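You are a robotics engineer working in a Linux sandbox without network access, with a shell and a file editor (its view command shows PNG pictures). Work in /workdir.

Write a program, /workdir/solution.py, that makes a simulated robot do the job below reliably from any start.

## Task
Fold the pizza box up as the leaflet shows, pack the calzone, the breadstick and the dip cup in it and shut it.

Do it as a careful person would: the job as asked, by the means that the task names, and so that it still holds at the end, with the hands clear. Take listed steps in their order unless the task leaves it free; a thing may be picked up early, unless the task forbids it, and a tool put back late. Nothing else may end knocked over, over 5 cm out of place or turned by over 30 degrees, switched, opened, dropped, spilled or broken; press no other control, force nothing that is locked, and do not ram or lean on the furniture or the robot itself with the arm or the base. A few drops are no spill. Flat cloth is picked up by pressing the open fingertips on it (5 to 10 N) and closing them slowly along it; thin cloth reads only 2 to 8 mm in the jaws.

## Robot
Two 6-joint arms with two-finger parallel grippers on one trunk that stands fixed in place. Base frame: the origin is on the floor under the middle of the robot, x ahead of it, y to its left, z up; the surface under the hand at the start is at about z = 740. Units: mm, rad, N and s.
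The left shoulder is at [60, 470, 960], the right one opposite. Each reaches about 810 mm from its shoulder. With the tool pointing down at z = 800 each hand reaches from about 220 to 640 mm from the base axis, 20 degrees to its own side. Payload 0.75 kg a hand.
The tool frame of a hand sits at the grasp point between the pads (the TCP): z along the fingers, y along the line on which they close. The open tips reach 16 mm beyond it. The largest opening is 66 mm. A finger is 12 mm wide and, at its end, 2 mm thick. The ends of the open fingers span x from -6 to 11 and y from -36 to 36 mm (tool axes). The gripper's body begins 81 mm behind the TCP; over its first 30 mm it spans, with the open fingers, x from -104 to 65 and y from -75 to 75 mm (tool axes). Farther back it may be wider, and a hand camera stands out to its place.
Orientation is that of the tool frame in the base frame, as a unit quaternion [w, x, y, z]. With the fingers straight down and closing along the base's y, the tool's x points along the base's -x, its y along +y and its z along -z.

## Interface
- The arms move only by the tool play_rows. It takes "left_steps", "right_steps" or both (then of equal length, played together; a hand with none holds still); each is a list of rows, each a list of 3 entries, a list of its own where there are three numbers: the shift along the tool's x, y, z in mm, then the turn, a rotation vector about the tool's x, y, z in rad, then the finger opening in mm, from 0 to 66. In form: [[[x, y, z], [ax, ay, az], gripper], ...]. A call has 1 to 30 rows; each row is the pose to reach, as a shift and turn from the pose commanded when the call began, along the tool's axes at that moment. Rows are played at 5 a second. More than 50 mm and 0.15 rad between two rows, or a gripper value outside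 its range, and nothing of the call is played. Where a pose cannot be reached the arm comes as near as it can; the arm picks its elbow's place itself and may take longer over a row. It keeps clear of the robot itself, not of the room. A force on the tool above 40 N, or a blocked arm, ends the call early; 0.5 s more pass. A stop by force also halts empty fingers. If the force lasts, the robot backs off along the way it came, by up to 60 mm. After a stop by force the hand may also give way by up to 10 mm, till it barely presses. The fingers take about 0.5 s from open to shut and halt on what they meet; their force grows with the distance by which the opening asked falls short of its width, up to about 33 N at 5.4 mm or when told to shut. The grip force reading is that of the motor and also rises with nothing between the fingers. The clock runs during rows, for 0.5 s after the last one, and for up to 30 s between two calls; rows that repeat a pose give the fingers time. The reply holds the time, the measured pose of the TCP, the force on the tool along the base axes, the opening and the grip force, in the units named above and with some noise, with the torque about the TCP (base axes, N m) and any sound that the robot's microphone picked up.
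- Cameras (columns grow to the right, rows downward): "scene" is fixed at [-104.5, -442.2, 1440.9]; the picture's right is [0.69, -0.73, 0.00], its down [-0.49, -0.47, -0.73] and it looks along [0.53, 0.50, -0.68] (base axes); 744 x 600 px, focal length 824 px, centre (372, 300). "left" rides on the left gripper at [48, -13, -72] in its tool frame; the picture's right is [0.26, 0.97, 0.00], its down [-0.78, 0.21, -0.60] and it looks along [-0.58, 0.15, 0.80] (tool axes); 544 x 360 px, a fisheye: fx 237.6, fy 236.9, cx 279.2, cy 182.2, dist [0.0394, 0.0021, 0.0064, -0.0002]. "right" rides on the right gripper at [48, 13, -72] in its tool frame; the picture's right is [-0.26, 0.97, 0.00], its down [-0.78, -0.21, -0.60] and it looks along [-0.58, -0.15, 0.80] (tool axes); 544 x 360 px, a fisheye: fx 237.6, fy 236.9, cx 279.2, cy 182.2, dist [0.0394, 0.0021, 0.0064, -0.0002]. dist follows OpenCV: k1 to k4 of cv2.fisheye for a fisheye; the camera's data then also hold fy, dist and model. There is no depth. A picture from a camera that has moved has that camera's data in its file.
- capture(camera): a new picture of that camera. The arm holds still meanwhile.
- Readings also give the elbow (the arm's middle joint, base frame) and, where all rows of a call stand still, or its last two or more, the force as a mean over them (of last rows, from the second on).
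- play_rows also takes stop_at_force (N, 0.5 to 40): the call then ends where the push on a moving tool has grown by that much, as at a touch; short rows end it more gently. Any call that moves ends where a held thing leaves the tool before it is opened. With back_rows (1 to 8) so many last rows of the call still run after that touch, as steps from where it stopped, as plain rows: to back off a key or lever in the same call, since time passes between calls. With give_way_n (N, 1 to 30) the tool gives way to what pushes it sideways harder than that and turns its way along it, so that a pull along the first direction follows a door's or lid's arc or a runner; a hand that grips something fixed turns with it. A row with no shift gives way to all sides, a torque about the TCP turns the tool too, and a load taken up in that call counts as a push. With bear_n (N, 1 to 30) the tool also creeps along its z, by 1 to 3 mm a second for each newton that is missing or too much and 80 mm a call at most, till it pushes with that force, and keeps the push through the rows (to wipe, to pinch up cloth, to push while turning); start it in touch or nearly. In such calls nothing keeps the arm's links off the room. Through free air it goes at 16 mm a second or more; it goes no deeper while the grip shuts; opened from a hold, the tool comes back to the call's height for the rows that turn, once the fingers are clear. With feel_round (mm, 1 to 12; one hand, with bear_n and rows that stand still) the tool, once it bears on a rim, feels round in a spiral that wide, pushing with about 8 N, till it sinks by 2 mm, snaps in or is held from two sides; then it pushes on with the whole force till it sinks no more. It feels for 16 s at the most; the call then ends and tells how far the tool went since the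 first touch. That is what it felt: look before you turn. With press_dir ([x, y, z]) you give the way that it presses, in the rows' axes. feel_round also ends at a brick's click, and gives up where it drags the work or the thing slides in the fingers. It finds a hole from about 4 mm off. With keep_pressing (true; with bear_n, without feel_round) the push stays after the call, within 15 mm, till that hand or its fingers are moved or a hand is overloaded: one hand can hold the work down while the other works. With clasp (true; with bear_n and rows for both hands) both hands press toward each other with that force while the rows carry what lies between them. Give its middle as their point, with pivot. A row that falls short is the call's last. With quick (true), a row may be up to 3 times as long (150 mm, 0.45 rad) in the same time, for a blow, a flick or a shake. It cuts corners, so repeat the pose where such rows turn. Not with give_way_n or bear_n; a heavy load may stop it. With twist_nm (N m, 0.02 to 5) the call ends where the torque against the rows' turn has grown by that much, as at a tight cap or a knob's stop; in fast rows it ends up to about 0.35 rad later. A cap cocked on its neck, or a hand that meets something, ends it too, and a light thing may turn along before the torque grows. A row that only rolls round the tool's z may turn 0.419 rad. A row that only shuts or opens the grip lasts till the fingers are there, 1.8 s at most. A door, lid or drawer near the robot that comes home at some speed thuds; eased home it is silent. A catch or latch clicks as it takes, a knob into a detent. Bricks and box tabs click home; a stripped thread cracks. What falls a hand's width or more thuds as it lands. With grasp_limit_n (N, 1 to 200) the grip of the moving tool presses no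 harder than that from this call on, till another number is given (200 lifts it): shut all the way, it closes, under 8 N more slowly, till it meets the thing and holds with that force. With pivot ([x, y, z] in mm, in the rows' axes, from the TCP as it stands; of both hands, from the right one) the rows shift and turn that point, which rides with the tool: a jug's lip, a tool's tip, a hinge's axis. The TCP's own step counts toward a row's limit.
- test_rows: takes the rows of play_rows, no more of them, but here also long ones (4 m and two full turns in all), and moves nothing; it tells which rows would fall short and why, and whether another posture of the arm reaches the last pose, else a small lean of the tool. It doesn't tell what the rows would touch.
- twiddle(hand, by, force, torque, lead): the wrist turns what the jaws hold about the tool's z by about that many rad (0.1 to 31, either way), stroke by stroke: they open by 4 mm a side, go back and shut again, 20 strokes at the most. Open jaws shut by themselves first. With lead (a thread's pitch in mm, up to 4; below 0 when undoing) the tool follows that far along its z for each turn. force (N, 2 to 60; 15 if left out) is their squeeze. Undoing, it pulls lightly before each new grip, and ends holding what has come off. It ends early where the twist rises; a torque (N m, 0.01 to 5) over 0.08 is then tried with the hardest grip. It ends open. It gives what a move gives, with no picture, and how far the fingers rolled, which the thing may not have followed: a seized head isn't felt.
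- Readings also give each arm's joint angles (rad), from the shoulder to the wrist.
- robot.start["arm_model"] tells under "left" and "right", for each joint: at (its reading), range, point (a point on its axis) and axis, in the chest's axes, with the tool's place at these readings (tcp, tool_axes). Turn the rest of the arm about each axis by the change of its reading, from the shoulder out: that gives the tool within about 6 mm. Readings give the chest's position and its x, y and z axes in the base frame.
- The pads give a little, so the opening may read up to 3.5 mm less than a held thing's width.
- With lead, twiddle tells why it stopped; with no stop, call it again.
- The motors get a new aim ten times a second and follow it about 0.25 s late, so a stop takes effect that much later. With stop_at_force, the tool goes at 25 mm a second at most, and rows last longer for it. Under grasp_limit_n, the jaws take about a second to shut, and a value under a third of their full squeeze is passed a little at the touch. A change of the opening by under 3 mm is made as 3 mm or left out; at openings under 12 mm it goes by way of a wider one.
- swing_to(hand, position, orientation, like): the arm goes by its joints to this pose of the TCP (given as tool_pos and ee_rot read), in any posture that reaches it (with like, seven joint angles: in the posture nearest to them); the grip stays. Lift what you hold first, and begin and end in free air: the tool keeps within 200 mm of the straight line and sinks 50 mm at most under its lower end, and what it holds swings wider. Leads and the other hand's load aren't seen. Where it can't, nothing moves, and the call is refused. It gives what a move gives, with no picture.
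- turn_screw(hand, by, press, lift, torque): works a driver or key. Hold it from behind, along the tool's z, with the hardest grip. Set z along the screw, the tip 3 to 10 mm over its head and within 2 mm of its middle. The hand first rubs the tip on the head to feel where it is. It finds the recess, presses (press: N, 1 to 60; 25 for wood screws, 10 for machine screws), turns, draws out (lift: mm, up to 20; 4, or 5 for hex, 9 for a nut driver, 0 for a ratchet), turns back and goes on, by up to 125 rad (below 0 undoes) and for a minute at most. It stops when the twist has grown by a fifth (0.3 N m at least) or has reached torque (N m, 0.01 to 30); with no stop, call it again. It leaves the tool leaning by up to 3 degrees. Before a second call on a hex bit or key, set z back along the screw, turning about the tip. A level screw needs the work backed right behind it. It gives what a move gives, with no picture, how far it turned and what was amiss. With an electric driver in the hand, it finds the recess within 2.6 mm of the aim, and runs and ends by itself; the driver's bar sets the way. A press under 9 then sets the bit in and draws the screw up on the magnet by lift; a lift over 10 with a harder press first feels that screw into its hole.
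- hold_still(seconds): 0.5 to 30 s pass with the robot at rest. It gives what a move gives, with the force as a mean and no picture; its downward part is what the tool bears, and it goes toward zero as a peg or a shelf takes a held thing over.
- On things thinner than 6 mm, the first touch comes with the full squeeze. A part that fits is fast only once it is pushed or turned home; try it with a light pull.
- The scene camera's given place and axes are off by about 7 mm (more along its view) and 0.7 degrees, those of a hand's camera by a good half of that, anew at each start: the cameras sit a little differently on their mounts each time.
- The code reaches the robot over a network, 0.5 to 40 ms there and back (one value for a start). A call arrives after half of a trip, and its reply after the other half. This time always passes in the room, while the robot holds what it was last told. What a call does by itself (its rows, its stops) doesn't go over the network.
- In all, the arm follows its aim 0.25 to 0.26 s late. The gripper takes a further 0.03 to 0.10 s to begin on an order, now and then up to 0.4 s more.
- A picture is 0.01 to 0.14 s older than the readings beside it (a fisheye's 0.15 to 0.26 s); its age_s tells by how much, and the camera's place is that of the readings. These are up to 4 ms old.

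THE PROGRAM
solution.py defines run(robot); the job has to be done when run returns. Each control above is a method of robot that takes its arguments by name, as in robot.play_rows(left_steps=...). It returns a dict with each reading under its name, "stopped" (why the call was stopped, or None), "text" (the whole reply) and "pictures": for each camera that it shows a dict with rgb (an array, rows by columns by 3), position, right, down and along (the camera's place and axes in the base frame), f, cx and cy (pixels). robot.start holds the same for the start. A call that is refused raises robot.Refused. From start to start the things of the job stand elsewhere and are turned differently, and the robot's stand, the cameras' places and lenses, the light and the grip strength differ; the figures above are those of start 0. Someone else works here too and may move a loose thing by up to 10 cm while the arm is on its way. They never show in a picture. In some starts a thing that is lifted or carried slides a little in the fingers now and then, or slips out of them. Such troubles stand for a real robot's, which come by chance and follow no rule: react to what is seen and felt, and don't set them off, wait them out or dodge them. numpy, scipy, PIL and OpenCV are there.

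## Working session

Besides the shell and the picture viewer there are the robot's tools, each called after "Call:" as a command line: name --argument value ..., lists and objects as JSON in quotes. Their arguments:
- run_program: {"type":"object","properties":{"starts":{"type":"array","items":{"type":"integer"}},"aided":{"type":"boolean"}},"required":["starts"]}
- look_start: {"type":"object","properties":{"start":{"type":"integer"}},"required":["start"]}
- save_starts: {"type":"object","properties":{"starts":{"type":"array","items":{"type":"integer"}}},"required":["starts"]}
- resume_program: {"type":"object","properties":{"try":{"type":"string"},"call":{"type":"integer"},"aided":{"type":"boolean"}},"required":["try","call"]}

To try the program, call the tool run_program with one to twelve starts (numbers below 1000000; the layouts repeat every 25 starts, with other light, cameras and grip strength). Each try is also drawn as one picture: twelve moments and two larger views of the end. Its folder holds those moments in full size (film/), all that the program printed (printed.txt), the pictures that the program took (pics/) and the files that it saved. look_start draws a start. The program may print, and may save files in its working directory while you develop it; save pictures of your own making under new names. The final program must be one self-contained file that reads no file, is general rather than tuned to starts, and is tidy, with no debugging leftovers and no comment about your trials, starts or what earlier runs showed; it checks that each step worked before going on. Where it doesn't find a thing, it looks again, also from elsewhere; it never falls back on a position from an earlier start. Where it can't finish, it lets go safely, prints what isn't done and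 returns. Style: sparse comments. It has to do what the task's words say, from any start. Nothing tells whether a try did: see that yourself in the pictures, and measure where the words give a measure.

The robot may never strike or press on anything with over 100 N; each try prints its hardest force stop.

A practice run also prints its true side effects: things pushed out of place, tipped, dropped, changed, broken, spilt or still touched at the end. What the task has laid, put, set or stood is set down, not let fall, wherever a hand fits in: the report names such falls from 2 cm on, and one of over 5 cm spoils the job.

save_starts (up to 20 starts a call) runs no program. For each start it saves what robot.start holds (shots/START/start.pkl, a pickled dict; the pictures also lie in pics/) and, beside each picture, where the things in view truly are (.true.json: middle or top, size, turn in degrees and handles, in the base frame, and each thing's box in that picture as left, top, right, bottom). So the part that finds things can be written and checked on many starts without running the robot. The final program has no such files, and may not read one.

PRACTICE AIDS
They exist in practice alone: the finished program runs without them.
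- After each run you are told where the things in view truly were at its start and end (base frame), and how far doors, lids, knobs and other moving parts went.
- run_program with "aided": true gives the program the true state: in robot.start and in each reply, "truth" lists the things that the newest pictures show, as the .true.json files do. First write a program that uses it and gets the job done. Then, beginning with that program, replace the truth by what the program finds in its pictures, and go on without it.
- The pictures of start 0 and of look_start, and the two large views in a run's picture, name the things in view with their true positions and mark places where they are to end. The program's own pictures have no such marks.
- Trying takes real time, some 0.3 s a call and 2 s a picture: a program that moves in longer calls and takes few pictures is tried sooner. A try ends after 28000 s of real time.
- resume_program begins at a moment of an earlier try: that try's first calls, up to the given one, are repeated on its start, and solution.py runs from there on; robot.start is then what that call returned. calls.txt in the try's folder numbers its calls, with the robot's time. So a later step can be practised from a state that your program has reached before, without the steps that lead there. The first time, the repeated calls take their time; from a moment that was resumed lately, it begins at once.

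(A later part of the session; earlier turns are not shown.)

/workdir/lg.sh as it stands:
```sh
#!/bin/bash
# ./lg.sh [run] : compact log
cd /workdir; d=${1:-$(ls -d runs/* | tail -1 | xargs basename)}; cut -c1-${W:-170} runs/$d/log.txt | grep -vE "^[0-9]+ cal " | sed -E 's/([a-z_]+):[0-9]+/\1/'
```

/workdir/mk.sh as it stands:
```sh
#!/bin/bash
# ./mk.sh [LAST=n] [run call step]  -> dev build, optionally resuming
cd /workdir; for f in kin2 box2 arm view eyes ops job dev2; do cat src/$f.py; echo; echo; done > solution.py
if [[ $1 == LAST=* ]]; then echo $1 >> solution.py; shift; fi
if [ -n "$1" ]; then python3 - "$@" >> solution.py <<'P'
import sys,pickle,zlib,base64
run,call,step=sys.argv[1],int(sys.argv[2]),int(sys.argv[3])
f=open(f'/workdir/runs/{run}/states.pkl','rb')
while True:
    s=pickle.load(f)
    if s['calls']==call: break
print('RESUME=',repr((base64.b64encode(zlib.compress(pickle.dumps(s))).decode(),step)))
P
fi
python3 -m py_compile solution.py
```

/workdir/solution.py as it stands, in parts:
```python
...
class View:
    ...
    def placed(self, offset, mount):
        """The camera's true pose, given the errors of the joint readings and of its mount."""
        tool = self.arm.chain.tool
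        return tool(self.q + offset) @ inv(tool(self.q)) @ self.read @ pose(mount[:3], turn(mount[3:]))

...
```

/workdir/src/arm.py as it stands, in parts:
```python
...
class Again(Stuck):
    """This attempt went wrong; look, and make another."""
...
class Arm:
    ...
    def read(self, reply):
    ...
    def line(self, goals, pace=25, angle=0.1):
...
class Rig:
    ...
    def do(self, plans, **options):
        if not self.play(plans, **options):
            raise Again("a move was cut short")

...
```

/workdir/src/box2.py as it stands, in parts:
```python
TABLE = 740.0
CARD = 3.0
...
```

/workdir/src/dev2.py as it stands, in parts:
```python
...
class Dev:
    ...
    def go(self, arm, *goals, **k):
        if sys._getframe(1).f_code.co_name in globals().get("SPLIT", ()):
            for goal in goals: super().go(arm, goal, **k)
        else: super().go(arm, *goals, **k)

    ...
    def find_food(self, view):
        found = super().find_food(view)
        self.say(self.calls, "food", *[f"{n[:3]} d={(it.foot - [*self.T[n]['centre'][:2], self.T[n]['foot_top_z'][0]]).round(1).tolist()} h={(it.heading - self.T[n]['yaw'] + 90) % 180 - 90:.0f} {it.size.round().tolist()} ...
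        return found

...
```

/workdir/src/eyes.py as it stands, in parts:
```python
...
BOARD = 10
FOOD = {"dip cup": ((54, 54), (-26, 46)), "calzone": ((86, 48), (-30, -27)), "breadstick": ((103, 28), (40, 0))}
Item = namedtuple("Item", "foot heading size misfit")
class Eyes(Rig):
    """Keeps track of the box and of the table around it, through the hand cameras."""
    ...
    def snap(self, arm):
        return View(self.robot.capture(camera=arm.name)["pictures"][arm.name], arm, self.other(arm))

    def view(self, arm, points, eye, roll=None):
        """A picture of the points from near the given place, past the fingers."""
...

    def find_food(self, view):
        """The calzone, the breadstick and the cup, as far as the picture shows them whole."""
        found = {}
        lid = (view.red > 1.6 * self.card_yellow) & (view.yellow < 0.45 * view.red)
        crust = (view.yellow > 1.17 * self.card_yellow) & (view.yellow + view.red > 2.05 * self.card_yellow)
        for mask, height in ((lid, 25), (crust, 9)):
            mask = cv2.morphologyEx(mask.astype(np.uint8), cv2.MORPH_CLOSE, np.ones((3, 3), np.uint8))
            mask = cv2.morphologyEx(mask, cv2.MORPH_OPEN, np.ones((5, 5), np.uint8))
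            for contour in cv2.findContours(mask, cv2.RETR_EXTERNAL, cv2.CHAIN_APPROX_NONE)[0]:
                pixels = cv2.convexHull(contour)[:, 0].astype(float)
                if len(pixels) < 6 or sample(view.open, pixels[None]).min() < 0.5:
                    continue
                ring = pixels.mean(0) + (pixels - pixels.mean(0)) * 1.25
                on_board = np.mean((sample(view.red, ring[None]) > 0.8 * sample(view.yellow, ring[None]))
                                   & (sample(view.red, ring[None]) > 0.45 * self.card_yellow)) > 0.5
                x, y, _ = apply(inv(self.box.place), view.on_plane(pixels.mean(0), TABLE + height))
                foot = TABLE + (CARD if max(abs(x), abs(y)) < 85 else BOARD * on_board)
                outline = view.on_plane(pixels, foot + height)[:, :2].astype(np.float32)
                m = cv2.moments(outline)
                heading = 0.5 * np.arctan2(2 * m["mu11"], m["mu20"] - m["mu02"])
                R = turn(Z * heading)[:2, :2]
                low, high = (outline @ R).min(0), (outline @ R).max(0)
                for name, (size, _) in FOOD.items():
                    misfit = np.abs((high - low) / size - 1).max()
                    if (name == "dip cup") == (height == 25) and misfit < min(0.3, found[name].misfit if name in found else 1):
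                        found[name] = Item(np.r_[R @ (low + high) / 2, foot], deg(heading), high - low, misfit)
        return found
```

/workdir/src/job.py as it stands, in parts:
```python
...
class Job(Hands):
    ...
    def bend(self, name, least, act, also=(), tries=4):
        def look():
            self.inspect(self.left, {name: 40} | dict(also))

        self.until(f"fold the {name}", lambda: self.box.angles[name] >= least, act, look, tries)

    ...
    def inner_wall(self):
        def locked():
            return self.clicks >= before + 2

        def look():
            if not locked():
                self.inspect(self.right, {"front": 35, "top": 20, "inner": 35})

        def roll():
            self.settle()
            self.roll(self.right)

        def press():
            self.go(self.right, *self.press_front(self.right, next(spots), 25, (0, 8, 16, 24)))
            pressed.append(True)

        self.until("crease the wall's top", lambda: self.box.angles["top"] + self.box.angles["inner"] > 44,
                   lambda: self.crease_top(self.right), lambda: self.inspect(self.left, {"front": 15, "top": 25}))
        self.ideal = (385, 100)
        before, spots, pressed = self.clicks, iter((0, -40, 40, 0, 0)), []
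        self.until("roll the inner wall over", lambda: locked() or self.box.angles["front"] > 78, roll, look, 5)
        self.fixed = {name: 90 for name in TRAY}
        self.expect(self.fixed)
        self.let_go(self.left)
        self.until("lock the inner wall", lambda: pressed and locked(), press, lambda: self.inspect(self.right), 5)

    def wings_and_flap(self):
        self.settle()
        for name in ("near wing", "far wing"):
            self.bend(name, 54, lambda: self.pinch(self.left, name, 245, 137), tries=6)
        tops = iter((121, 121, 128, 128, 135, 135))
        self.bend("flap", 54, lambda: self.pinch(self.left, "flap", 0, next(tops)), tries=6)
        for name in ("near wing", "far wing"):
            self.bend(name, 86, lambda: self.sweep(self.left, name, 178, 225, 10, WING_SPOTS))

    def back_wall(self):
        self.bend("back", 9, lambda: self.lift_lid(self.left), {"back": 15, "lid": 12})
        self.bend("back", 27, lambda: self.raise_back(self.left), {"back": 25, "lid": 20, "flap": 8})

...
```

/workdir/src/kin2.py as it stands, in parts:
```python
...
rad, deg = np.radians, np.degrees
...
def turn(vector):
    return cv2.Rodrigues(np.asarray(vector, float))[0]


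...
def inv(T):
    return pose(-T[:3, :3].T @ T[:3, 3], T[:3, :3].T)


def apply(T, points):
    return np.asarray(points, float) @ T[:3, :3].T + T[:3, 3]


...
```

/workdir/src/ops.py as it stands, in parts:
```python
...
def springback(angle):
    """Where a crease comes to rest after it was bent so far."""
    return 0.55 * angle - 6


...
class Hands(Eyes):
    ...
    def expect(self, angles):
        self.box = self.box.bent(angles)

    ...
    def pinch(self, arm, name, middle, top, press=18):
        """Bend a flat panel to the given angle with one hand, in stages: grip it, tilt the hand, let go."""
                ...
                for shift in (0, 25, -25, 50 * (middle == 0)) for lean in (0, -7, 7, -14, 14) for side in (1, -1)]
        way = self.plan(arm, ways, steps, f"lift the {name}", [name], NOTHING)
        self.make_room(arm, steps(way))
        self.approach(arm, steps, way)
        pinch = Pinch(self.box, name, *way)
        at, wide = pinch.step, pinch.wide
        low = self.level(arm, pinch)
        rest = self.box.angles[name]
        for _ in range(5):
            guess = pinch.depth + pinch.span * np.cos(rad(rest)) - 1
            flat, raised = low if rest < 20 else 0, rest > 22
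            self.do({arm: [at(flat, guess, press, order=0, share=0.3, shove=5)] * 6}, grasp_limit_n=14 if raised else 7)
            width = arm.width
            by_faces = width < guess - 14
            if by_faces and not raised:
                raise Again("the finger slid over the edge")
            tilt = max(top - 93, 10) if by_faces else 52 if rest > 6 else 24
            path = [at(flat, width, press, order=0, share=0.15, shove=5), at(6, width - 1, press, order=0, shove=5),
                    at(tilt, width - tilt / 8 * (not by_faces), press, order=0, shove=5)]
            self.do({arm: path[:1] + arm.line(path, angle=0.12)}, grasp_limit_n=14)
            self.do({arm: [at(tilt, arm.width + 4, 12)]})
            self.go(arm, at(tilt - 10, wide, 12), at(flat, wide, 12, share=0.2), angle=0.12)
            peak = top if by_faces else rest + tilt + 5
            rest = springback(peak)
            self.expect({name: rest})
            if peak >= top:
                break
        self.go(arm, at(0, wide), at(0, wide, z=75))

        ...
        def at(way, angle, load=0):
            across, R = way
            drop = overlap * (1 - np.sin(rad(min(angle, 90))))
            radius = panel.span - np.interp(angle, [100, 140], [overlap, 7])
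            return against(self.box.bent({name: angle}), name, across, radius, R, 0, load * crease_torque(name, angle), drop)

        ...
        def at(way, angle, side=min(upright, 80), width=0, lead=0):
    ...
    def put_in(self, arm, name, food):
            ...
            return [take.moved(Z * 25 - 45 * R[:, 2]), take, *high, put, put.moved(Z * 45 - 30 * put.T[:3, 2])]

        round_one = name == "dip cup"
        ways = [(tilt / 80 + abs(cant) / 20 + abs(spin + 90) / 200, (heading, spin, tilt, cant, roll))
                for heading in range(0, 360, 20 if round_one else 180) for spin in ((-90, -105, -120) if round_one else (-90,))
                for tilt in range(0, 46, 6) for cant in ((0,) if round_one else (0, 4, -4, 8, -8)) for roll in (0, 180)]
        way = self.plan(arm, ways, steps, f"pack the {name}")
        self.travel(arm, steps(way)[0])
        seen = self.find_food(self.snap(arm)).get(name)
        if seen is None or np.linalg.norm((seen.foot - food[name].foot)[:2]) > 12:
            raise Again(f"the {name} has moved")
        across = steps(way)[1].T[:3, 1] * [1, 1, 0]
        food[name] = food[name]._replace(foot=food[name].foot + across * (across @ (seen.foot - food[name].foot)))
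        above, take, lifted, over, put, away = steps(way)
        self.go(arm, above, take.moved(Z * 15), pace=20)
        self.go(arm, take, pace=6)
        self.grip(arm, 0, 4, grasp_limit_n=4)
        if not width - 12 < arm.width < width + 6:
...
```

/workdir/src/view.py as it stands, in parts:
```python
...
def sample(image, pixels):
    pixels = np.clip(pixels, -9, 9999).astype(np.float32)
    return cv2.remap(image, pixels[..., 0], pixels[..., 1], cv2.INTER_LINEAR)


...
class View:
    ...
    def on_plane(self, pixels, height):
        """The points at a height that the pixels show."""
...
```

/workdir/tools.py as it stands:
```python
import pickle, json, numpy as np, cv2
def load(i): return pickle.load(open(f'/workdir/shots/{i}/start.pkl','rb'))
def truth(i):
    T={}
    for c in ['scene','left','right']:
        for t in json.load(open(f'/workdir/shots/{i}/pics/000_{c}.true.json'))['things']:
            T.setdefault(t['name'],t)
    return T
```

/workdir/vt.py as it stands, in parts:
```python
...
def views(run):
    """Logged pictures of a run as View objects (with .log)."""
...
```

View /workdir/v/a.png

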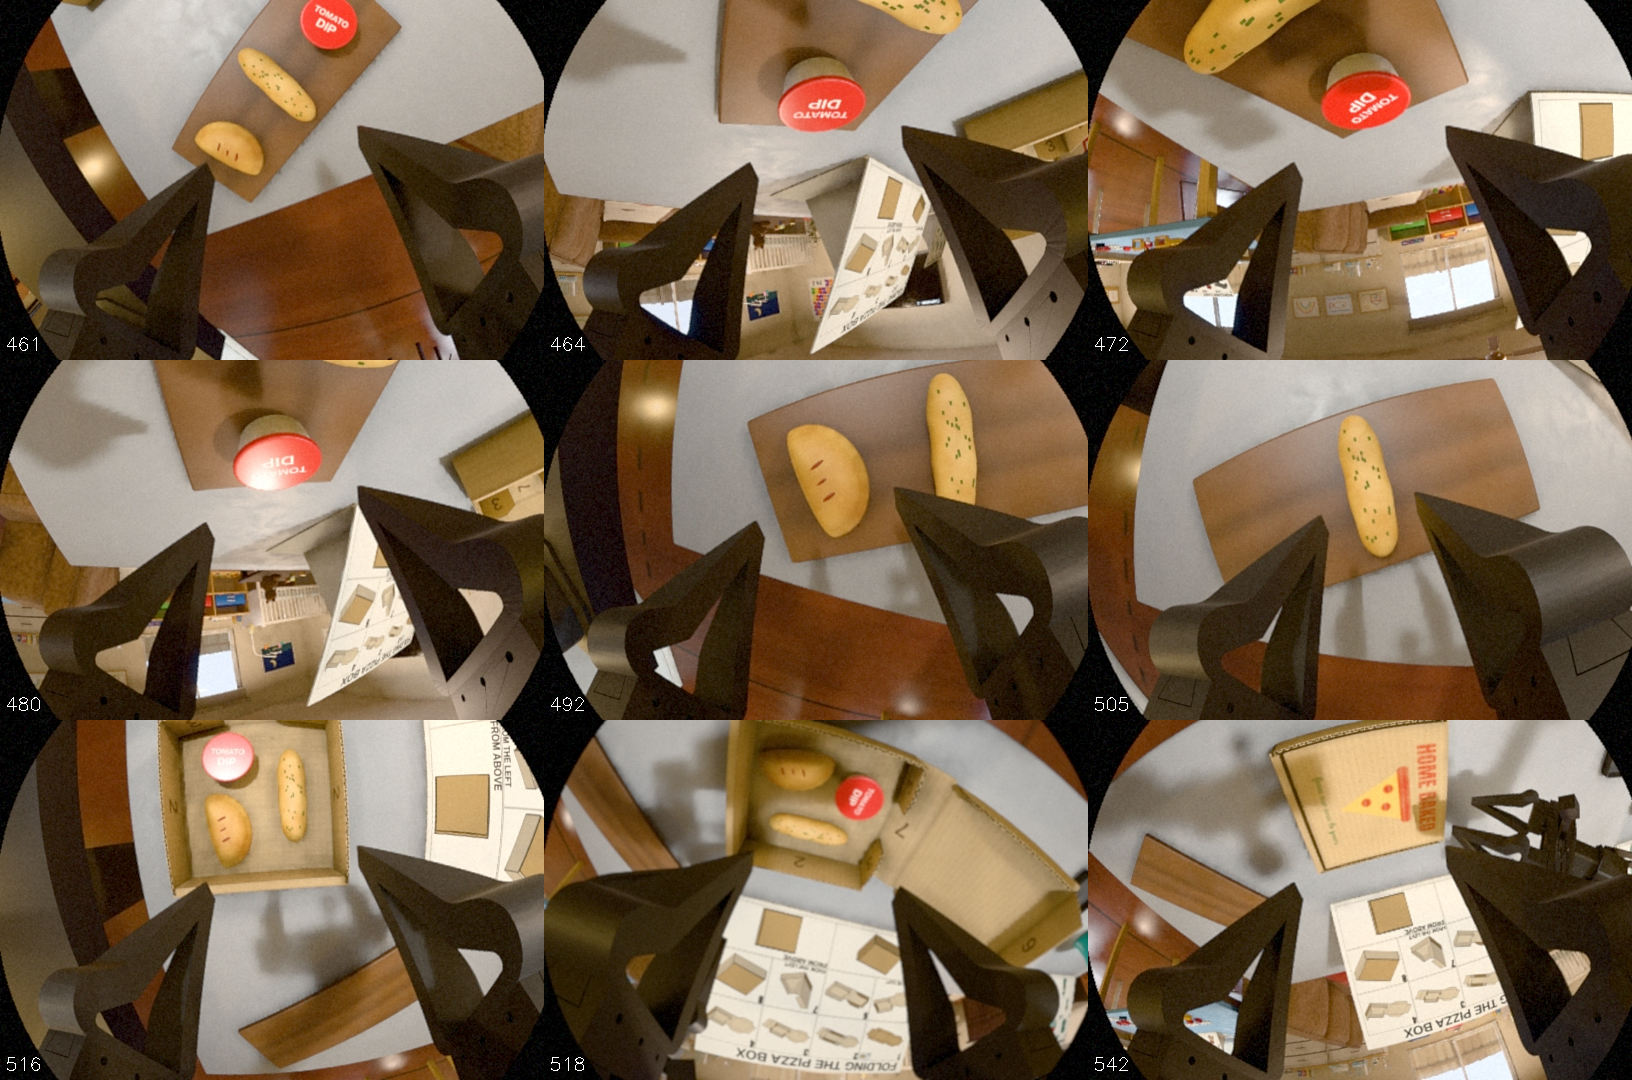

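```bash
cd /workdir && python3 - <<'E'
p='src/ops.py'; s=open(p).read()
a=s.index("        for _ in range(5):\n            guess"); b=s.index("        self.go(arm, at(0, wide), at(0, wide, z=75))")
s=s[:a]+'''        for _ in range(5):
            guess = pinch.depth + pinch.span * np.cos(rad(rest)) - 1
            flat, raised, tilt = low if rest < 20 else 0, rest > 22, 52 if rest > 6 else 24
            self.do({arm: [at(flat, guess, press, order=0, share=0.3, shove=5)] * 6}, grasp_limit_n=14 if raised else 7)
            width = arm.width
            if width < guess - 12 and not raised:
                raise Again("the finger slid over the edge")
            path = [at(flat, width, press, order=0, share=0.15, shove=5), at(6, width - 1, press, order=0, shove=5),
                    at(tilt, max(width - tilt / 8, 8), press, order=0, shove=5)]
            self.do({arm: path[:1] + arm.line(path, angle=0.12)}, grasp_limit_n=14)
            peak = 120 if raised and arm.width < 20 else rest + tilt + 5
            self.do({arm: [at(tilt, arm.width + 4, 12)]})
            self.go(arm, at(tilt - 10, wide, 12), at(flat, wide, 12, share=0.2), angle=0.12)
            rest = springback(peak)
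            self.expect({name: rest})
            if peak >= top:
                break
'''+s[b:]
s=s.replace('''        seen = self.find_food(self.snap(arm)).get(name)
''','''        seen = self.find_food(self.snap(arm), food[name].foot[2]).get(name)
''')
open(p,'w').write(s)
p='src/job.py'; s=open(p).read()
a=s.index("        for name in (\"near wing\", \"far wing\"):\n            self.bend(name, 54"); b=s.index("        for name in (\"near wing\", \"far wing\"):\n            self.bend(name, 86")
s=s[:a]+'''        for name, middle in (("near wing", 245), ("far wing", 245), ("flap", 0)):
            self.bend(name, 54, lambda: self.pinch(self.left, name, middle, 115), tries=6)
'''+s[b:]
s=s.replace('self.bend("back", 9,','self.bend("back", 6,')
s=s.replace("self.ideal = (385, 100)","self.ideal = (385, 100 - max(0, self.edge - 287))")
open(p,'w').write(s)
p='src/eyes.py'; s=open(p).read()
a=s.index("    def find_food")
s=s[:a]+'''    def footing(self, view, pixels):
        """The height of what a thing with this outline lies on: the box's floor, the board or the table."""
        if np.abs(apply(inv(self.box.place), view.on_plane(pixels.mean(0), TABLE + 15))[:2]).max() < 85:
            return TABLE + CARD
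        inside = cv2.fillConvexPoly(np.ones(view.red.shape, np.uint8), pixels.astype(np.int32), 0)
        ring = (np.abs(cv2.distanceTransform(inside, cv2.DIST_L2, 3) - 7) < 3) & (view.open > 0)
        return TABLE + BOARD * (np.mean(view.red[ring] > 0.35 * self.card_yellow) > 0.4)

    def find_food(self, view, foot=None):
        """The calzone, the breadstick and the cup, as far as the picture shows them whole."""
        found = {}
        lid = (view.red > 0.4 * self.card_yellow + 3.5 * np.maximum(view.yellow - 4, 0)) & (view.bright > 110)
        crust = (view.yellow > 1.17 * self.card_yellow) & (view.yellow + view.red > 2.05 * self.card_yellow)
        for mask, height in ((lid, 25), (crust, 9)):
            mask = cv2.morphologyEx(mask.astype(np.uint8), cv2.MORPH_CLOSE, np.ones((3, 3), np.uint8))
            mask = cv2.morphologyEx(mask, cv2.MORPH_OPEN, np.ones((5, 5), np.uint8))
            for contour in cv2.findContours(mask, cv2.RETR_EXTERNAL, cv2.CHAIN_APPROX_NONE)[0]:
                pixels = cv2.convexHull(contour)[:, 0].astype(float)
                if len(pixels) < 6 or sample(view.open, pixels[None]).min() < 0.5:
                    continue
                level = foot or self.footing(view, pixels)
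                outline = view.on_plane(pixels, level + height)[:, :2].astype(np.float32)
                m = cv2.moments(outline)
                heading = 0.5 * np.arctan2(2 * m["mu11"], m["mu20"] - m["mu02"])
                R = turn(Z * heading)[:2, :2]
                low, high = (outline @ R).min(0), (outline @ R).max(0)
                middle = cv2.minEnclosingCircle(outline)[0] if height == 25 else R @ (low + high) / 2
                for name, (size, _) in FOOD.items():
                    misfit = np.abs(((high - low) / size - 1) * [1, 0.6]).max()
                    if (name == "dip cup") == (height == 25) and misfit < (found[name].misfit if name in found else 0.18):
                        found[name] = Item(np.r_[middle, level], deg(heading), np.array(size), misfit)
        return found
'''
open(p,'w').write(s)
p='src/dev2.py'; s=open(p).read()
s=s.replace("def find_food(self, view):\n        found = super().find_food(view)","def find_food(self, view, *a):\n        found = super().find_food(view, *a)")
s=s.replace("{it.size.round().tolist()}","m{it.misfit:.2f}")
open(p,'w').write(s)
E
cat > food_t.py <<'E'
import sys
from vt import *
exec(open("/workdir/src/eyes.py").read())
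import pickle
def test(run, pics=False):
    st=pickle.load(open(f'runs/{run}/states.pkl','rb'))
    e=Eyes.__new__(Eyes); e.card_yellow=st['card_yellow']; print(run,'card_yellow',e.card_yellow)
    for v in views(run):
        if not v.log['where'].startswith(('seek_food','put_in')): continue
        e.box=v.box; T=v.log['T']
        f=e.find_food(v)
        print(v.log['call'],v.log['where'][:6],*[f"{n[:3]} d={(it.foot-[*T[n]['centre'][:2],T[n]['foot_top_z'][0]]).round().astype(int).tolist()} h={(it.heading-T[n]['yaw']+90)%180-90:.0f} m{it.misfit:.2f}" for n,it in f.items()])
for r in sys.argv[1:]: test(r)
E
python3 food_t.py 078_start0; ls runs | tail -12
```

```text
078_start0 card_yellow 57.82969
461 seek_f dip d=[0, 4, 0] h=35 m0.05 cal d=[3, 2, 0] h=-1 m0.04 bre d=[0, 3, 0] h=0 m0.03
464 put_in dip d=[0, 2, 0] h=-70 m0.06
468 seek_f dip d=[0, 3, 0] h=71 m0.01 bre d=[0, 2, 0] h=0 m0.05
470 seek_f cal d=[2, 2, 0] h=-1 m0.04 bre d=[2, 3, 0] h=0 m0.06
472 put_in dip d=[0, 4, 0] h=56 m0.07
476 seek_f dip d=[0, 4, 0] h=34 m0.02 bre d=[0, 3, 0] h=0 m0.05
478 seek_f cal d=[2, 2, 0] h=-1 m0.03 bre d=[1, 3, 0] h=0 m0.07
480 put_in dip d=[-1, 2, 0] h=-40 m0.06
490 seek_f dip d=[-2, 1, 0] h=84 m0.02 cal d=[1, 3, 0] h=-8 m0.02 bre d=[1, 2, 0] h=0 m0.04
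492 put_in cal d=[3, 2, 0] h=-1 m0.04
501 seek_f dip d=[-2, 1, 0] h=89 m0.02 cal d=[-1, 5, 0] h=3 m0.10
503 seek_f bre d=[1, 3, 0] h=0 m0.02
505 put_in bre d=[1, 3, 0] h=0 m0.04
514 seek_f dip d=[-1, 1, 0] h=80 m0.01 cal d=[-1, 5, 0] h=3 m0.10
516 seek_f dip d=[-2, 1, 0] h=2 m0.13 cal d=[-2, 4, 0] h=2 m0.10 bre d=[-3, 4, 0] h=0 m0.02
070_start0
070_start10
070_start15
070_start22
071_start0
072_start0
073_start0
074_start0
075_start0
076_start0
077_start0
078_start0
```

```bash
cd /workdir && cat > food_c.py <<'E'
import sys
from vt import *
exec(open("/workdir/src/eyes.py").read())
for run in sys.argv[1:]:
    vs=views(run); vs=[v for v in vs if v.log['call']<45]
    e=Eyes.__new__(Eyes); e.card_yellow=np.median([v.level for v in vs if v.log['hand']=='right']); print(run,e.card_yellow)
    last=vs[-1].log['arms']
    for v in vs:
        if v.log['hand']!='right': continue
        v.camera=v.placed(last['right']['offset'],last['right']['mount'])
        e.box=v.true; T=v.log['T']
        f=e.find_food(v)
        if f: print(v.log['call'],*[f"{n[:3]} d={(it.foot-[*T[n]['centre'][:2],T[n]['foot_top_z'][0]]).round().astype(int).tolist()} h={(it.heading-T[n]['yaw']+90)%180-90:.0f} m{it.misfit:.2f}" if n in T else n for n,it in f.items()])
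E
python3 food_c.py 070_start0 070_start10 070_start15 070_start22; ./mk.sh; echo 'MAXCALL=900' >> solution.py
```

```text
070_start0 57.425503
22 cal d=[0, 2, 0] h=-3 m0.06
24 bre d=[2, 2, 0] h=0 m0.05
32 cal d=[252, 377, 0] h=-83 m0.07
34 dip d=[2, 5, 0] h=60 m0.10
070_start10 nan
070_start15 nan
070_start22 55.672134
21 cal d=[5, 3, 0] h=2 m0.03
23 cal d=[4, 1, 0] h=-0 m0.02
30 cal d=[-86, 328, -7] h=10 m0.11
numpy/_core/fromnumeric.py:3860: RuntimeWarning: Mean of empty slice.
  return _methods._mean(a, axis=axis, dtype=dtype,
numpy/_core/_methods.py:144: RuntimeWarning: invalid value encountered in scalar divide
  ret = ret.dtype.type(ret / rcount)
```

Call:
run_program --starts '[1,6,14,15]' --aided true

```text
start 1: the program ran to its end; ended at 776 s after 317 calls; force stops 3, the hardest at 40 N; side effects: none; picture: runs/079_start1/film.png
truly, at the start (base frame, mm): pizza box middle [447.0, 127.0, 741.0], turned 39.0 degrees; calzone middle [373.0, -224.0, 761.0], turned -71.0 degrees; pizza box inside top [446.0, 128.0, 743.0], turned 39.0 degrees; breadstick middle [456.0, -206.0, 760.0], turned -84.0 degrees; dip cup middle [534.0, -190.0, 762.0], turned -68.0 degrees; pizza box left back ear middle [286.0, 147.0, 741.0], turned to 0.0 degrees (shut 90.0, open 0.0); pizza box left side middle [360.0, 56.0, 741.0], turned to 0.0 degrees (shut 90.0, open 0.0); pizza box back wall middle [373.0, 218.0, 741.0], turned to -0.0 degrees (shut 90.0, open 0.0); pizza box left lid wing middle [221.0, 243.0, 741.0], turned to 0.0 degrees (shut 90.0, open 0.0); pizza box lid middle [302.0, 305.0, 741.0], turned to -0.0 degrees (shut 90.0, open 0.0); serving board middle [456.0, -206.0, 745.0], turned -78.0 degrees; pizza box right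 back ear middle [460.0, 288.0, 741.0], turned to 0.0 degrees (shut 90.0, open 0.0); pizza box left front ear middle [434.0, -35.0, 741.0], turned to -0.0 degrees (shut 90.0, open 0.0); pizza box right side middle [534.0, 197.0, 741.0], turned to -0.0 degrees (shut 90.0, open 0.0); pizza box front wall middle [521.0, 36.0, 741.0], turned to -0.0 degrees (shut 90.0, open 0.0); pizza box right lid wing middle [379.0, 372.0, 741.0], turned to 0.0 degrees (shut 90.0, open 0.0)
truly, at the end (base frame, mm): pizza box middle [385.0, 111.0, 741.0], turned 3.0 degrees; calzone middle [373.0, -224.0, 761.0], turned -71.0 degrees; pizza box inside top [385.0, 113.0, 743.0], turned 3.0 degrees; breadstick middle [456.0, -206.0, 760.0], turned -84.0 degrees; dip cup middle [534.0, -190.0, 762.0], turned -68.0 degrees; pizza box left back ear middle [322.0, 199.0, 767.0], turned to 84.1 degrees (shut 90.0, open 0.0); pizza box back wall middle [379.0, 228.0, 741.0], turned to -0.0 degrees (shut 90.0, open 0.0); pizza box right back ear middle [438.0, 206.0, 767.0], turned to 83.4 degrees (shut 90.0, open 0.0); pizza box lid middle [372.0, 340.0, 741.0], turned to 0.0 degrees (shut 90.0, open 0.0); pizza box left side middle [299.0, 106.0, 767.0], turned to 90.0 degrees (shut 90.0, open 0.0); pizza box left lid wing middle [270.0, 338.0, 742.0], turned to 0.1 degrees (shut 90.0, open 0.0); pizza box right lid wing middle [474.0, 349.0, 742.0], turned to 0.1 degrees (shut 90.0, open 0.0); pizza box left front ear middle [333.0, 20.0, 767.0], turned to 89.6 degrees (shut 90.0, open 0.0); pizza box right side middle [472.0, 116.0, 767.0], turned to 90.0 degrees (shut 90.0, open 0.0); pizza box wall top middle [390.0, 23.0, 794.0], turned to 70.2 degrees (shut 90.0, open 0.0); pizza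 box inner wall middle [390.0, 27.0, 770.0], turned to 107.1 degrees (shut 90.0, open 0.0)
truly, parts that move: pizza box left back ear turns from 90 (shut) to 0 (open) degrees: 0 at the start, -78.7 to 143 on the way, 84.1 at the end; pizza box left side turns from 90 (shut) to 0 (open) degrees: 0 at the start, 0 to 163 on the way, 90 at the end; pizza box back wall turns from 90 (shut) to 0 (open) degrees: -0 at the start, -1.9 to 2.4 on the way, -0 at the end; pizza box left lid wing turns from 90 (shut) to 0 (open) degrees: 0 at the start, 0 to 0.1 on the way, 0.1 at the end; pizza box lid turns from 90 (shut) to 0 (open) degrees: -0 at the start, -0.3 to 0.1 on the way, 0 at the end; pizza box right back ear turns from 90 (shut) to 0 (open) degrees: 0 at the start, -78.5 to 140 on the way, 83.4 at the end; pizza box left front ear turns from 90 (shut) to 0 (open) degrees: -0 at the start, -78.4 to 143.5 on the way, 89.6 at the end; pizza box right side turns from 90 (shut) to 0 (open) degrees: -0 at the start, -0 to 162.9 on the way, 90 at the end
cal 14 misfit 3.8 d=[2,3] 0  edge 232.0
!! 77 fold the near side a move was cut short
!! 83 fold the far side the left arm finds no way to lift the far side
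!! 146 fold the near side a move was cut short
!! 276 roll the inner wall over a move was cut short
STUCK in the inner wall could not lock the inner wall
317 calls 866 s @=385,111,3 fr=90 to=70 in=107 ns=90 nfe=90 nbe=84 fs=90 ffe=90 fbe=83 cal=[373,-224,761,-71,0] bre=[456,-206,760,-84,0] dip=[534,-190,762,-68,0] ser=[456,-206,745,-78,0]

start 6: the program ran to its end; ended at 1204 s after 486 calls; force stops 2, the hardest at 49 N; side effects: wp box lid is still touched; picture: runs/079_start6/film.png
truly, at the start (base frame, mm): pizza box middle [439.0, 220.0, 741.0], turned -2.0 degrees; calzone middle [403.0, -109.0, 761.0], turned -100.0 degrees; pizza box inside top [439.0, 222.0, 743.0], turned -2.0 degrees; breadstick middle [485.0, -133.0, 760.0], turned -113.0 degrees; dip cup middle [561.0, -157.0, 762.0], turned -97.0 degrees; serving board middle [485.0, -133.0, 745.0], turned -107.0 degrees; pizza box inner wall middle [432.0, 45.0, 741.0], turned to 0.0 degrees (shut 90.0, open 0.0); pizza box left side middle [327.0, 225.0, 741.0], turned to 0.0 degrees (shut 90.0, open 0.0); pizza box left front ear middle [322.0, 107.0, 741.0], turned to -0.0 degrees (shut 90.0, open 0.0); pizza box wall top middle [433.0, 74.0, 741.0], turned to -0.0 degrees (shut 90.0, open 0.0); pizza box front wall middle [434.0, 103.0, 741.0], turned to -0.0 degrees (shut 90.0, open 0.0); pizza box left back ear middle [332.0, 341.0, 741.0], turned to 0.0 degrees (shut 90.0, open 0.0); pizza box back wall middle [444.0, 337.0, 741.0], turned to -0.0 degrees (shut 90.0, open 0.0); pizza box right front ear middle [546.0, 98.0, 741.0], turned to -0.0 degrees (shut 90.0, open 0.0); pizza box right side middle [551.0, 215.0, 741.0], turned to 0.0 degrees (shut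 90.0, open 0.0); pizza box left lid wing middle [347.0, 457.0, 741.0], turned to 0.0 degrees (shut 90.0, open 0.0)
truly, at the end (base frame, mm): pizza box middle [387.0, 217.0, 801.0], turned 0.0 degrees; calzone middle [355.0, 179.0, 784.0], turned -89.0 degrees; pizza box inside top [387.0, 217.0, 803.0], turned 0.0 degrees; breadstick middle [443.0, 184.0, 788.0], turned -109.0 degrees; dip cup middle [399.0, 165.0, 775.0], turned -65.0 degrees; pizza box lid middle [387.0, 173.0, 882.0], turned to 68.4 degrees (shut 90.0, open 0.0); pizza box back wall middle [387.0, 271.0, 881.0], turned to 84.3 degrees (shut 90.0, open 0.0); pizza box left back ear middle [329.0, 268.0, 878.0], turned to 89.2 degrees (shut 90.0, open 0.0); pizza box right back ear middle [445.0, 267.0, 878.0], turned to 89.2 degrees (shut 90.0, open 0.0); pizza box left lid wing middle [304.0, 174.0, 862.0], turned to 89.0 degrees (shut 90.0, open 0.0); pizza box right lid wing middle [469.0, 173.0, 862.0], turned to 89.2 degrees (shut 90.0, open 0.0); pizza box left side middle [300.0, 200.0, 820.0], turned to 89.6 degrees (shut 90.0, open 0.0); pizza box right side middle [473.0, 199.0, 820.0], turned to 89.6 degrees (shut 90.0, open 0.0); pizza box lid flap middle [386.0, 84.0, 842.0], turned to 65.2 degrees (shut 90.0, open 0.0); pizza box wall top middle [386.0, 116.0, 782.0], turned to 90.0 degrees (shut 90.0, open 0.0); pizza box inner wall middle [386.0, 135.0, 765.0], turned to 89.3 degrees (shut 90.0, open 0.0)
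truly, parts that move: pizza box inner wall turns from 90 (shut) to 0 (open) degrees: 0 at the start, 0 to 110.5 on the way, 89.3 at the end; pizza box left side turns from 90 (shut) to 0 (open) degrees: 0 at the start, 0 to 163.4 on the way, 89.6 at the end; pizza box left front ear turns from 90 (shut) to 0 (open) degrees: -0 at the start, -78.8 to 142.4 on the way, 89.6 at the end; pizza box wall top turns from 90 (shut) to 0 (open) degrees: -0 at the start, -0.2 to 97.2 on the way, 90 at the end; pizza box front wall turns from 90 (shut) to 0 (open) degrees: -0 at the start, -4.4 to 90.5 on the way, 89.5 at the end; pizza box left back ear turns from 90 (shut) to 0 (open) degrees: 0 at the start, -78.8 to 142.3 on the way, 89.2 at the end; pizza box back wall turns from 90 (shut) to 0 (open) degrees: -0 at the start, -2 to 90.5 on the way, 84.3 at the end; pizza box right front ear turns from 90 (shut) to 0 (open) degrees: -0 at the start, -77.9 to 141.6 on the way, 89.6 at the end
cal 14 misfit 3.7 d=[1,3] 0  edge 184.0
!! 308 fold the flap a move was cut short
!! 472 shut the lid a move was cut short
STUCK in shutting the lid the box is not recognised
486 calls 1465 s @=387,217,0 tilt41 fr=90 to=90 in=89 ba=84 li=68 fl=65 ns=90 nfe=90 nbe=89 nw=89 fs=90 ffe=90 fbe=89 fw=89 cal=[355,179,784,-89,41] bre=[443,184,788,-109,41] dip=[399,165,775,-65,41] ser=[488,-161,745,-97,0]

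start 14: the program ran to its end; ended at 696 s after 282 calls; force stops 2, the hardest at 46 N; side effects: wp box lid is still touched; picture: runs/079_start14/film.png
truly, at the start (base frame, mm): pizza box middle [453.0, 112.0, 741.0], turned -16.0 degrees; calzone middle [544.0, -256.0, 761.0], turned -88.0 degrees; pizza box inside top [453.0, 113.0, 743.0], turned -16.0 degrees; breadstick middle [628.0, -264.0, 760.0], turned -101.0 degrees; dip cup middle [708.0, -271.0, 762.0], turned -85.0 degrees; pizza box left front ear middle [313.0, 28.0, 741.0], turned to -0.0 degrees (shut 90.0, open 0.0); pizza box left side middle [345.0, 142.0, 741.0], turned to 0.0 degrees (shut 90.0, open 0.0); pizza box front wall middle [421.0, -1.0, 741.0], turned to -0.0 degrees (shut 90.0, open 0.0); pizza box wall top middle [413.0, -29.0, 741.0], turned to -0.0 degrees (shut 90.0, open 0.0); pizza box inner wall middle [406.0, -57.0, 741.0], turned to 0.0 degrees (shut 90.0, open 0.0); pizza box left back ear middle [376.0, 254.0, 741.0], turned to 0.0 degrees (shut 90.0, open 0.0); pizza box right front ear middle [529.0, -32.0, 741.0], turned to -0.0 degrees (shut 90.0, open 0.0); pizza box back wall middle [484.0, 225.0, 741.0], turned to -0.0 degrees (shut 90.0, open 0.0); pizza box right side middle [561.0, 81.0, 741.0], turned to 0.0 degrees (shut 90.0, open 0.0); serving board middle [628.0, -264.0, 745.0], turned -95.0 degrees
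truly, at the end (base frame, mm): pizza box middle [126.0, -49.0, 1074.0], turned -99.0 degrees; calzone middle [544.0, -256.0, 761.0], turned -88.0 degrees; pizza box inside top [127.0, -47.0, 1075.0], turned -99.0 degrees; breadstick middle [628.0, -264.0, 760.0], turned -101.0 degrees; dip cup middle [708.0, -271.0, 762.0], turned -85.0 degrees; pizza box left lid wing middle [331.0, 93.0, 1050.0], turned to 68.2 degrees (shut 90.0, open 0.0); pizza box lid middle [330.0, 42.0, 1126.0], turned to -3.5 degrees (shut 90.0, open 0.0); pizza box lid flap middle [428.0, 79.0, 1148.0], turned to 0.5 degrees (shut 90.0, open 0.0); pizza box back wall middle [228.0, 1.0, 1102.0], turned to -2.8 degrees (shut 90.0, open 0.0); pizza box left back ear middle [196.0, 34.0, 1051.0], turned to 83.5 degrees (shut 90.0, open 0.0); pizza box right lid wing middle [326.0, 3.0, 1220.0], turned to 0.4 degrees (shut 90.0, open 0.0); pizza box right back ear middle [189.0, -11.0, 1158.0], turned to 83.2 degrees (shut 90.0, open 0.0); pizza box left side middle [118.0, 5.0, 1002.0], turned to 90.0 degrees (shut 90.0, open 0.0); pizza box right side middle [108.0, -62.0, 1161.0], turned to 90.0 degrees (shut 90.0, open 0.0); pizza box inner wall middle [40.0, -66.0, 1061.0], turned to 88.9 degrees (shut 90.0, open 0.0); pizza box wall top middle [24.0, -47.0, 1068.0], turned to 90.3 degrees (shut 90.0, open 0.0)
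truly, parts that move: pizza box left front ear turns from 90 (shut) to 0 (open) degrees: -0 at the start, -78.8 to 143.2 on the way, 89.6 at the end; pizza box left side turns from 90 (shut) to 0 (open) degrees: 0 at the start, 0 to 163.3 on the way, 90 at the end; pizza box front wall turns from 90 (shut) to 0 (open) degrees: -0 at the start, -9.4 to 90.5 on the way, 89.4 at the end; pizza box wall top turns from 90 (shut) to 0 (open) degrees: -0 at the start, -0.2 to 97 on the way, 90.3 at the end; pizza box inner wall turns from 90 (shut) to 0 (open) degrees: 0 at the start, 0 to 110.3 on the way, 88.9 at the end; pizza box left back ear turns from 90 (shut) to 0 (open) degrees: 0 at the start, -78.8 to 141.3 on the way, 83.5 at the end; pizza box right front ear turns from 90 (shut) to 0 (open) degrees: -0 at the start, -77.3 to 138.7 on the way, 89.6 at the end; pizza box back wall turns from 90 (shut) to 0 (open) degrees: -0 at the start, -3.6 to 2.2 on the way, -2.8 at the end
cal 14 misfit 4.0 d=[6,0] 0  edge 280.0
!! 61 fold the near side a move was cut short
!! 270 fold the near wing a move was cut short
STUCK in the wings and the flap the box is not recognised
282 calls 840 s @=126,-49,-99 tilt72 fr=89 to=90 in=89 ba=-3 li=-4 ns=90 nfe=90 nbe=84 nw=68 fs=90 ffe=90 fbe=83 cal=[544,-256,761,-88,0] bre=[628,-264,760,-101,0] dip=[708,-271,762,-85,0] ser=[628,-264,745,-95,0]

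start 15: the program ran to its end; ended at 522 s after 213 calls; force stops 2, the hardest at 40 N; side effects: wp box front is still touched; wp box left side is still touched; picture: runs/079_start15/film.png
truly, at the start (base frame, mm): pizza box middle [442.0, 237.0, 741.0], turned 43.0 degrees; calzone middle [391.0, -105.0, 761.0], turned -103.0 degrees; pizza box inside top [441.0, 239.0, 743.0], turned 43.0 degrees; breadstick middle [471.0, -133.0, 760.0], turned -116.0 degrees; dip cup middle [546.0, -160.0, 762.0], turned -100.0 degrees; serving board middle [471.0, -133.0, 745.0], turned -110.0 degrees; pizza box left front ear middle [441.0, 75.0, 741.0], turned to -0.0 degrees (shut 90.0, open 0.0); pizza box left side middle [360.0, 160.0, 741.0], turned to 0.0 degrees (shut 90.0, open 0.0); pizza box left back ear middle [280.0, 245.0, 741.0], turned to 0.0 degrees (shut 90.0, open 0.0); pizza box back wall middle [361.0, 322.0, 741.0], turned to -0.0 degrees (shut 90.0, open 0.0); pizza box left lid wing middle [208.0, 336.0, 741.0], turned to 0.0 degrees (shut 90.0, open 0.0); pizza box front wall middle [523.0, 152.0, 741.0], turned to -0.0 degrees (shut 90.0, open 0.0); pizza box inner wall middle [562.0, 111.0, 741.0], turned to 0.0 degrees (shut 90.0, open 0.0); pizza box wall top middle [542.0, 131.0, 741.0], turned to -0.0 degrees (shut 90.0, open 0.0); pizza box lid middle [284.0, 404.0, 741.0], turned to 0.0 degrees (shut 90.0, open 0.0); pizza box right side middle [523.0, 314.0, 741.0], turned to 0.0 degrees (shut 90.0, open 0.0)
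truly, at the end (base frame, mm): pizza box middle [379.0, 205.0, 742.0], turned -1.0 degrees; calzone middle [391.0, -105.0, 761.0], turned -103.0 degrees; pizza box inside top [379.0, 207.0, 743.0], turned -1.0 degrees; dip cup middle [546.0, -160.0, 762.0], turned -100.0 degrees; pizza box front wall middle [377.0, 88.0, 741.0], turned to -0.0 degrees (shut 90.0, open 0.0); pizza box left side middle [290.0, 207.0, 767.0], turned to 84.5 degrees (shut 90.0, open 0.0); pizza box wall top middle [377.0, 59.0, 741.0], turned to 0.1 degrees (shut 90.0, open 0.0); pizza box inner wall middle [376.0, 31.0, 742.0], turned to 0.0 degrees (shut 90.0, open 0.0); pizza box right front ear middle [484.0, 86.0, 757.0], turned to 0.1 degrees (shut 90.0, open 0.0); pizza box left back ear middle [273.0, 317.0, 765.0], turned to -40.4 degrees (shut 90.0, open 0.0); pizza box left front ear middle [270.0, 96.0, 765.0], turned to -40.1 degrees (shut 90.0, open 0.0); pizza box back wall middle [381.0, 323.0, 742.0], turned to -0.0 degrees (shut 90.0, open 0.0); pizza box right side middle [486.0, 204.0, 757.0], turned to 37.0 degrees (shut 90.0, open 0.0); pizza box right back ear middle [487.0, 320.0, 757.0], turned to 1.1 degrees (shut 90.0, open 0.0); pizza box left lid wing middle [281.0, 440.0, 742.0], turned to 0.6 degrees (shut 90.0, open 0.0); pizza box lid middle [383.0, 435.0, 741.0], turned to 0.0 degrees (shut 90.0, open 0.0)
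truly, parts that move: pizza box left front ear turns from 90 (shut) to 0 (open) degrees: -0 at the start, -78.3 to 0.1 on the way, -40.1 at the end; pizza box left side turns from 90 (shut) to 0 (open) degrees: 0 at the start, 0 to 162.9 on the way, 84.5 at the end; pizza box left back ear turns from 90 (shut) to 0 (open) degrees: 0 at the start, -78.5 to 0.1 on the way, -40.4 at the end; pizza box back wall turns from 90 (shut) to 0 (open) degrees: -0 at the start, -0.1 to -0 on the way, -0 at the end; pizza box left lid wing turns from 90 (shut) to 0 (open) degrees: 0 at the start, 0 to 0.6 on the way, 0.6 at the end; pizza box front wall turns from 90 (shut) to 0 (open) degrees: -0 at the start, -0 to 0.4 on the way, -0 at the end; pizza box inner wall turns from 90 (shut) to 0 (open) degrees: 0 at the start, 0 to 0 on the way, 0 at the end; pizza box wall top turns from 90 (shut) to 0 (open) degrees: -0 at the start, -0 to 0.1 on the way, 0.1 at the end
cal 14 misfit 3.7 d=[3,10] 1  edge 184.0
!! 151 fold the near side a move was cut short
!! 168 fold the near side the box is not recognised
!! 213 fold the near side the left arm cannot reach [615. 220. 761.]
STUCK in the side walls the left arm cannot reach [312. 223. 761.]
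213 calls 545 s @=379,205,-1 ns=84 nfe=-40 nbe=-40 nw=1 fs=37 fbe=1 cal=[391,-105,761,-103,0] bre=[471,-133,760,-116,0] dip=[546,-160,762,-100,0] ser=[471,-133,745,-110,0]
```

```bash
cd /workdir; ls runs | tail -4
```

```text
079_start1
079_start14
079_start15
079_start6
```

```bash
cd /workdir && ./lg.sh 079_start1 | sed -n '1,75p'
```

```text
###### 0 finding the box call 0
left [-2.7, -0.6, 1.1, 4.3, -1.1, 3.4] [2.4, -0.8, -2.4] [-0.1, 0.1, 0.0]
right [-1.2, -0.5, 0.7, 2.4, 0.2, 3.2] [-2.9, -1.6, -11.6] [-0.2, -0.2, -0.0]
edge 232.0
###### 1 the side walls call 36
== drag to [385. 215.] call 36
40 glance l 69/74 s0 d=[2,4] 0 
  41 drag R e[0,0,0] F[-8,-7,4] w5.9/0 L e[1,2,0] F[-4,1,4] w5.9/0 
  42 drag R e[1,0,1] F[5,4,14] w5.9/0 L e[2,2,0] F[-2,3,18] w6.2/1 
  43 drag R e[14,-6,3] F[4,-12,17] w6.2/1 L e[0,1,0] F[-10,-4,22] w5.9/0 @=404,200,9
  44 drag R e[2,-2,0] F[1,-1,-6] w5.9/0 L e[0,0,-2] F[7,2,-6] w5.9/0 @=403,200,9
47 inspect l 112/112 s0 d=[4,4] 0 
== drag to [385. 215.] call 47
51 glance l 71/74 s0 d=[2,4] 0 
  52 drag R e[-1,0,-1] F[-8,-9,4] w5.9/0 L e[0,1,0] F[-5,-1,5] w5.9/0 
  53 drag R e[1,1,2] F[-7,-7,18] w5.9/0 L e[1,1,0] F[-5,-1,19] w5.9/0 @=404,201,9
  54 drag R e[7,-3,2] F[13,5,9] w6.2/1 L e[0,-1,0] F[-10,-5,20] w5.9/0 @=394,208,4
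  55 drag R e[2,0,2] F[9,10,-5] w5.9/0 L e[-1,-1,0] F[4,0,-6] w5.9/0 @=393,208,3
58 inspect l 110/110 s0 d=[4,4] 1 
== fold the near side call 58 t 157
60 glance l 67/67 s0 d=[3,2] 1 
  61 level L e[0,0,0] F[1,-2,4] w65.9/0 
  62 level L e[0,1,2] F[-2,3,21] w65.5/0 
  63 level L e[0,0,2] F[1,-1,18] w65.9/0 
  64 level L e[0,0,0] F[-1,3,16] w65.9/0 
  65 pinch L e[0,0,0] F[-8,4,22] w57.7/9 
  66 pinch L e[0,0,1] F[-11,5,24] w55.8/12 @=394,208,3 ns=30
  67 pinch L e[1,0,1] F[2,-2,12] w58.9/0 @=395,208,3 ns=9
  68 pinch L e[1,0,0] F[5,-6,8] w65.9/1 
  69 pinch L e[0,0,0] F[-7,1,19] w56.6/7 @=394,208,3
  70 pinch L e[-3,0,0] F[-13,5,26] w46.8/12 @=397,208,4 ns=63
  71 pinch L e[-2,0,0] F[3,-2,11] w48.8/0 @=398,208,4 ns=29
  72 pinch L e[-3,-1,0] F[0,-3,13] w65.5/0 
  73 pinch L e[8,1,0] F[-1,0,15] w24.6/7 @=396,208,3 ns=56
  74 pinch L e[6,3,-5] F[-4,1,12] w3.1/14 @=399,209,2 ns=134
  STOP pinch stopped in row 1 (left hand): the force on the tool passed its limit at 40 N (the readings are from after the  [1. 0. 1.] [-4. -4. -1.]
  77 pinch L e[0,0,0] F[-1,0,-1] w4.3/4 @=401,211,2 ns=133
!! Again a move was cut short
  78 back_off L e[0,-2,5] F[0,-1,5] w17.6/0 @=405,209,2 ns=118
  79 back_off L e[0,0,0] F[-13,6,1] w18.7/0 @=440,213,2 ns=74
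  80 back_off R e[0,1,1] F[-2,-1,1] w19.9/0 
  81 back_off R e[0,0,-1] F[9,7,-3] w19.9/0 
83 inspect l 57/57 s0 d=[2,3] 0 ns=76/74
== fold the far side call 83 t 219
!! Stuck the left arm finds no way to lift the far side
== drag to [385. 215.] call 83
87 glance l 56/59 s0 d=[0,5] 0 
  88 drag R e[0,0,0] F[-9,-7,5] w5.9/0 L e[0,0,0] F[-5,-1,5] w5.9/0 
  89 drag R e[1,1,2] F[-4,-4,16] w5.9/0 L e[1,0,1] F[-4,-1,16] w5.9/0 
  90 drag R e[3,-3,2] F[11,5,10] w6.2/0 L e[-1,0,1] F[11,1,10] w5.9/0 @=394,209,1
  91 drag R e[1,-2,-2] F[5,5,-6] w5.9/0 L e[-2,-1,-1] F[4,1,-6] w5.9/0 @=393,209,1
94 inspect l 114/115 s0 d=[3,4] -0 
== drag to [385. 215.] call 94
98 glance l 52/55 s0 d=[1,5] -0 
  99 drag R e[1,0,2] F[-6,-8,5] w5.9/0 L e[0,0,0] F[-4,-1,4] w5.5/0 ns=73
  100 drag R e[2,0,2] F[0,-1,15] w5.5/0 L e[1,1,0] F[-2,1,18] w5.5/0 @=393,210,1
  101 drag R e[1,0,3] F[12,7,9] w5.9/0 L e[1,1,1] F[9,0,12] w5.5/0 @=386,210,0
  102 drag R e[1,-1,-1] F[4,6,-6] w5.9/0 L e[-2,-1,-2] F[2,0,-5] w5.5/0 
105 inspect l 104/106 s0 d=[3,4] 0 
107 inspect l 96/96 s0 d=[2,4] 0 fs=0/0
== fold the far side call 107 t 278
110 glance l 43/43 s0 d=[3,4] 0 
  111 level L e[-1,-1,1] F[1,-1,4] w65.9/0 
  112 level L e[-1,0,1] F[-2,1,17] w65.9/0 
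  113 level L e[-1,0,2] F[-7,4,18] w65.5/0 
  114 level L e[-1,0,0] F[6,-5,12] w65.9/0 
  115 pinch L e[-1,0,0] F[10,-3,15] w58.9/5 @=385,210,0
  116 pinch L e[-11,-1,-5] F[0,1,15] w27.7/0 fs=7
  117 pinch L e[1,0,0] F[8,-6,7] w30.0/0 @=384,211,0
  118 pinch L e[-6,0,0] F[-14,7,20] w65.1/0 @=378,212,0
  119 pinch L e[-3,0,0] F[6,-2,17] w55.0/4 @=380,211,0
  120 pinch L e[-1,-2,2] F[5,-1,23] w46.8/13 @=377,211,0 fs=60
  121 pinch L e[-2,-2,1] F[0,0,10] w49.1/0 fs=26
  122 pinch L e[-1,-1,0] F[-5,2,15] w65.9/0 fs=24
  123 pinch L e[-5,-2,0] F[2,1,16] w43.7/14 @=376,212,0
```

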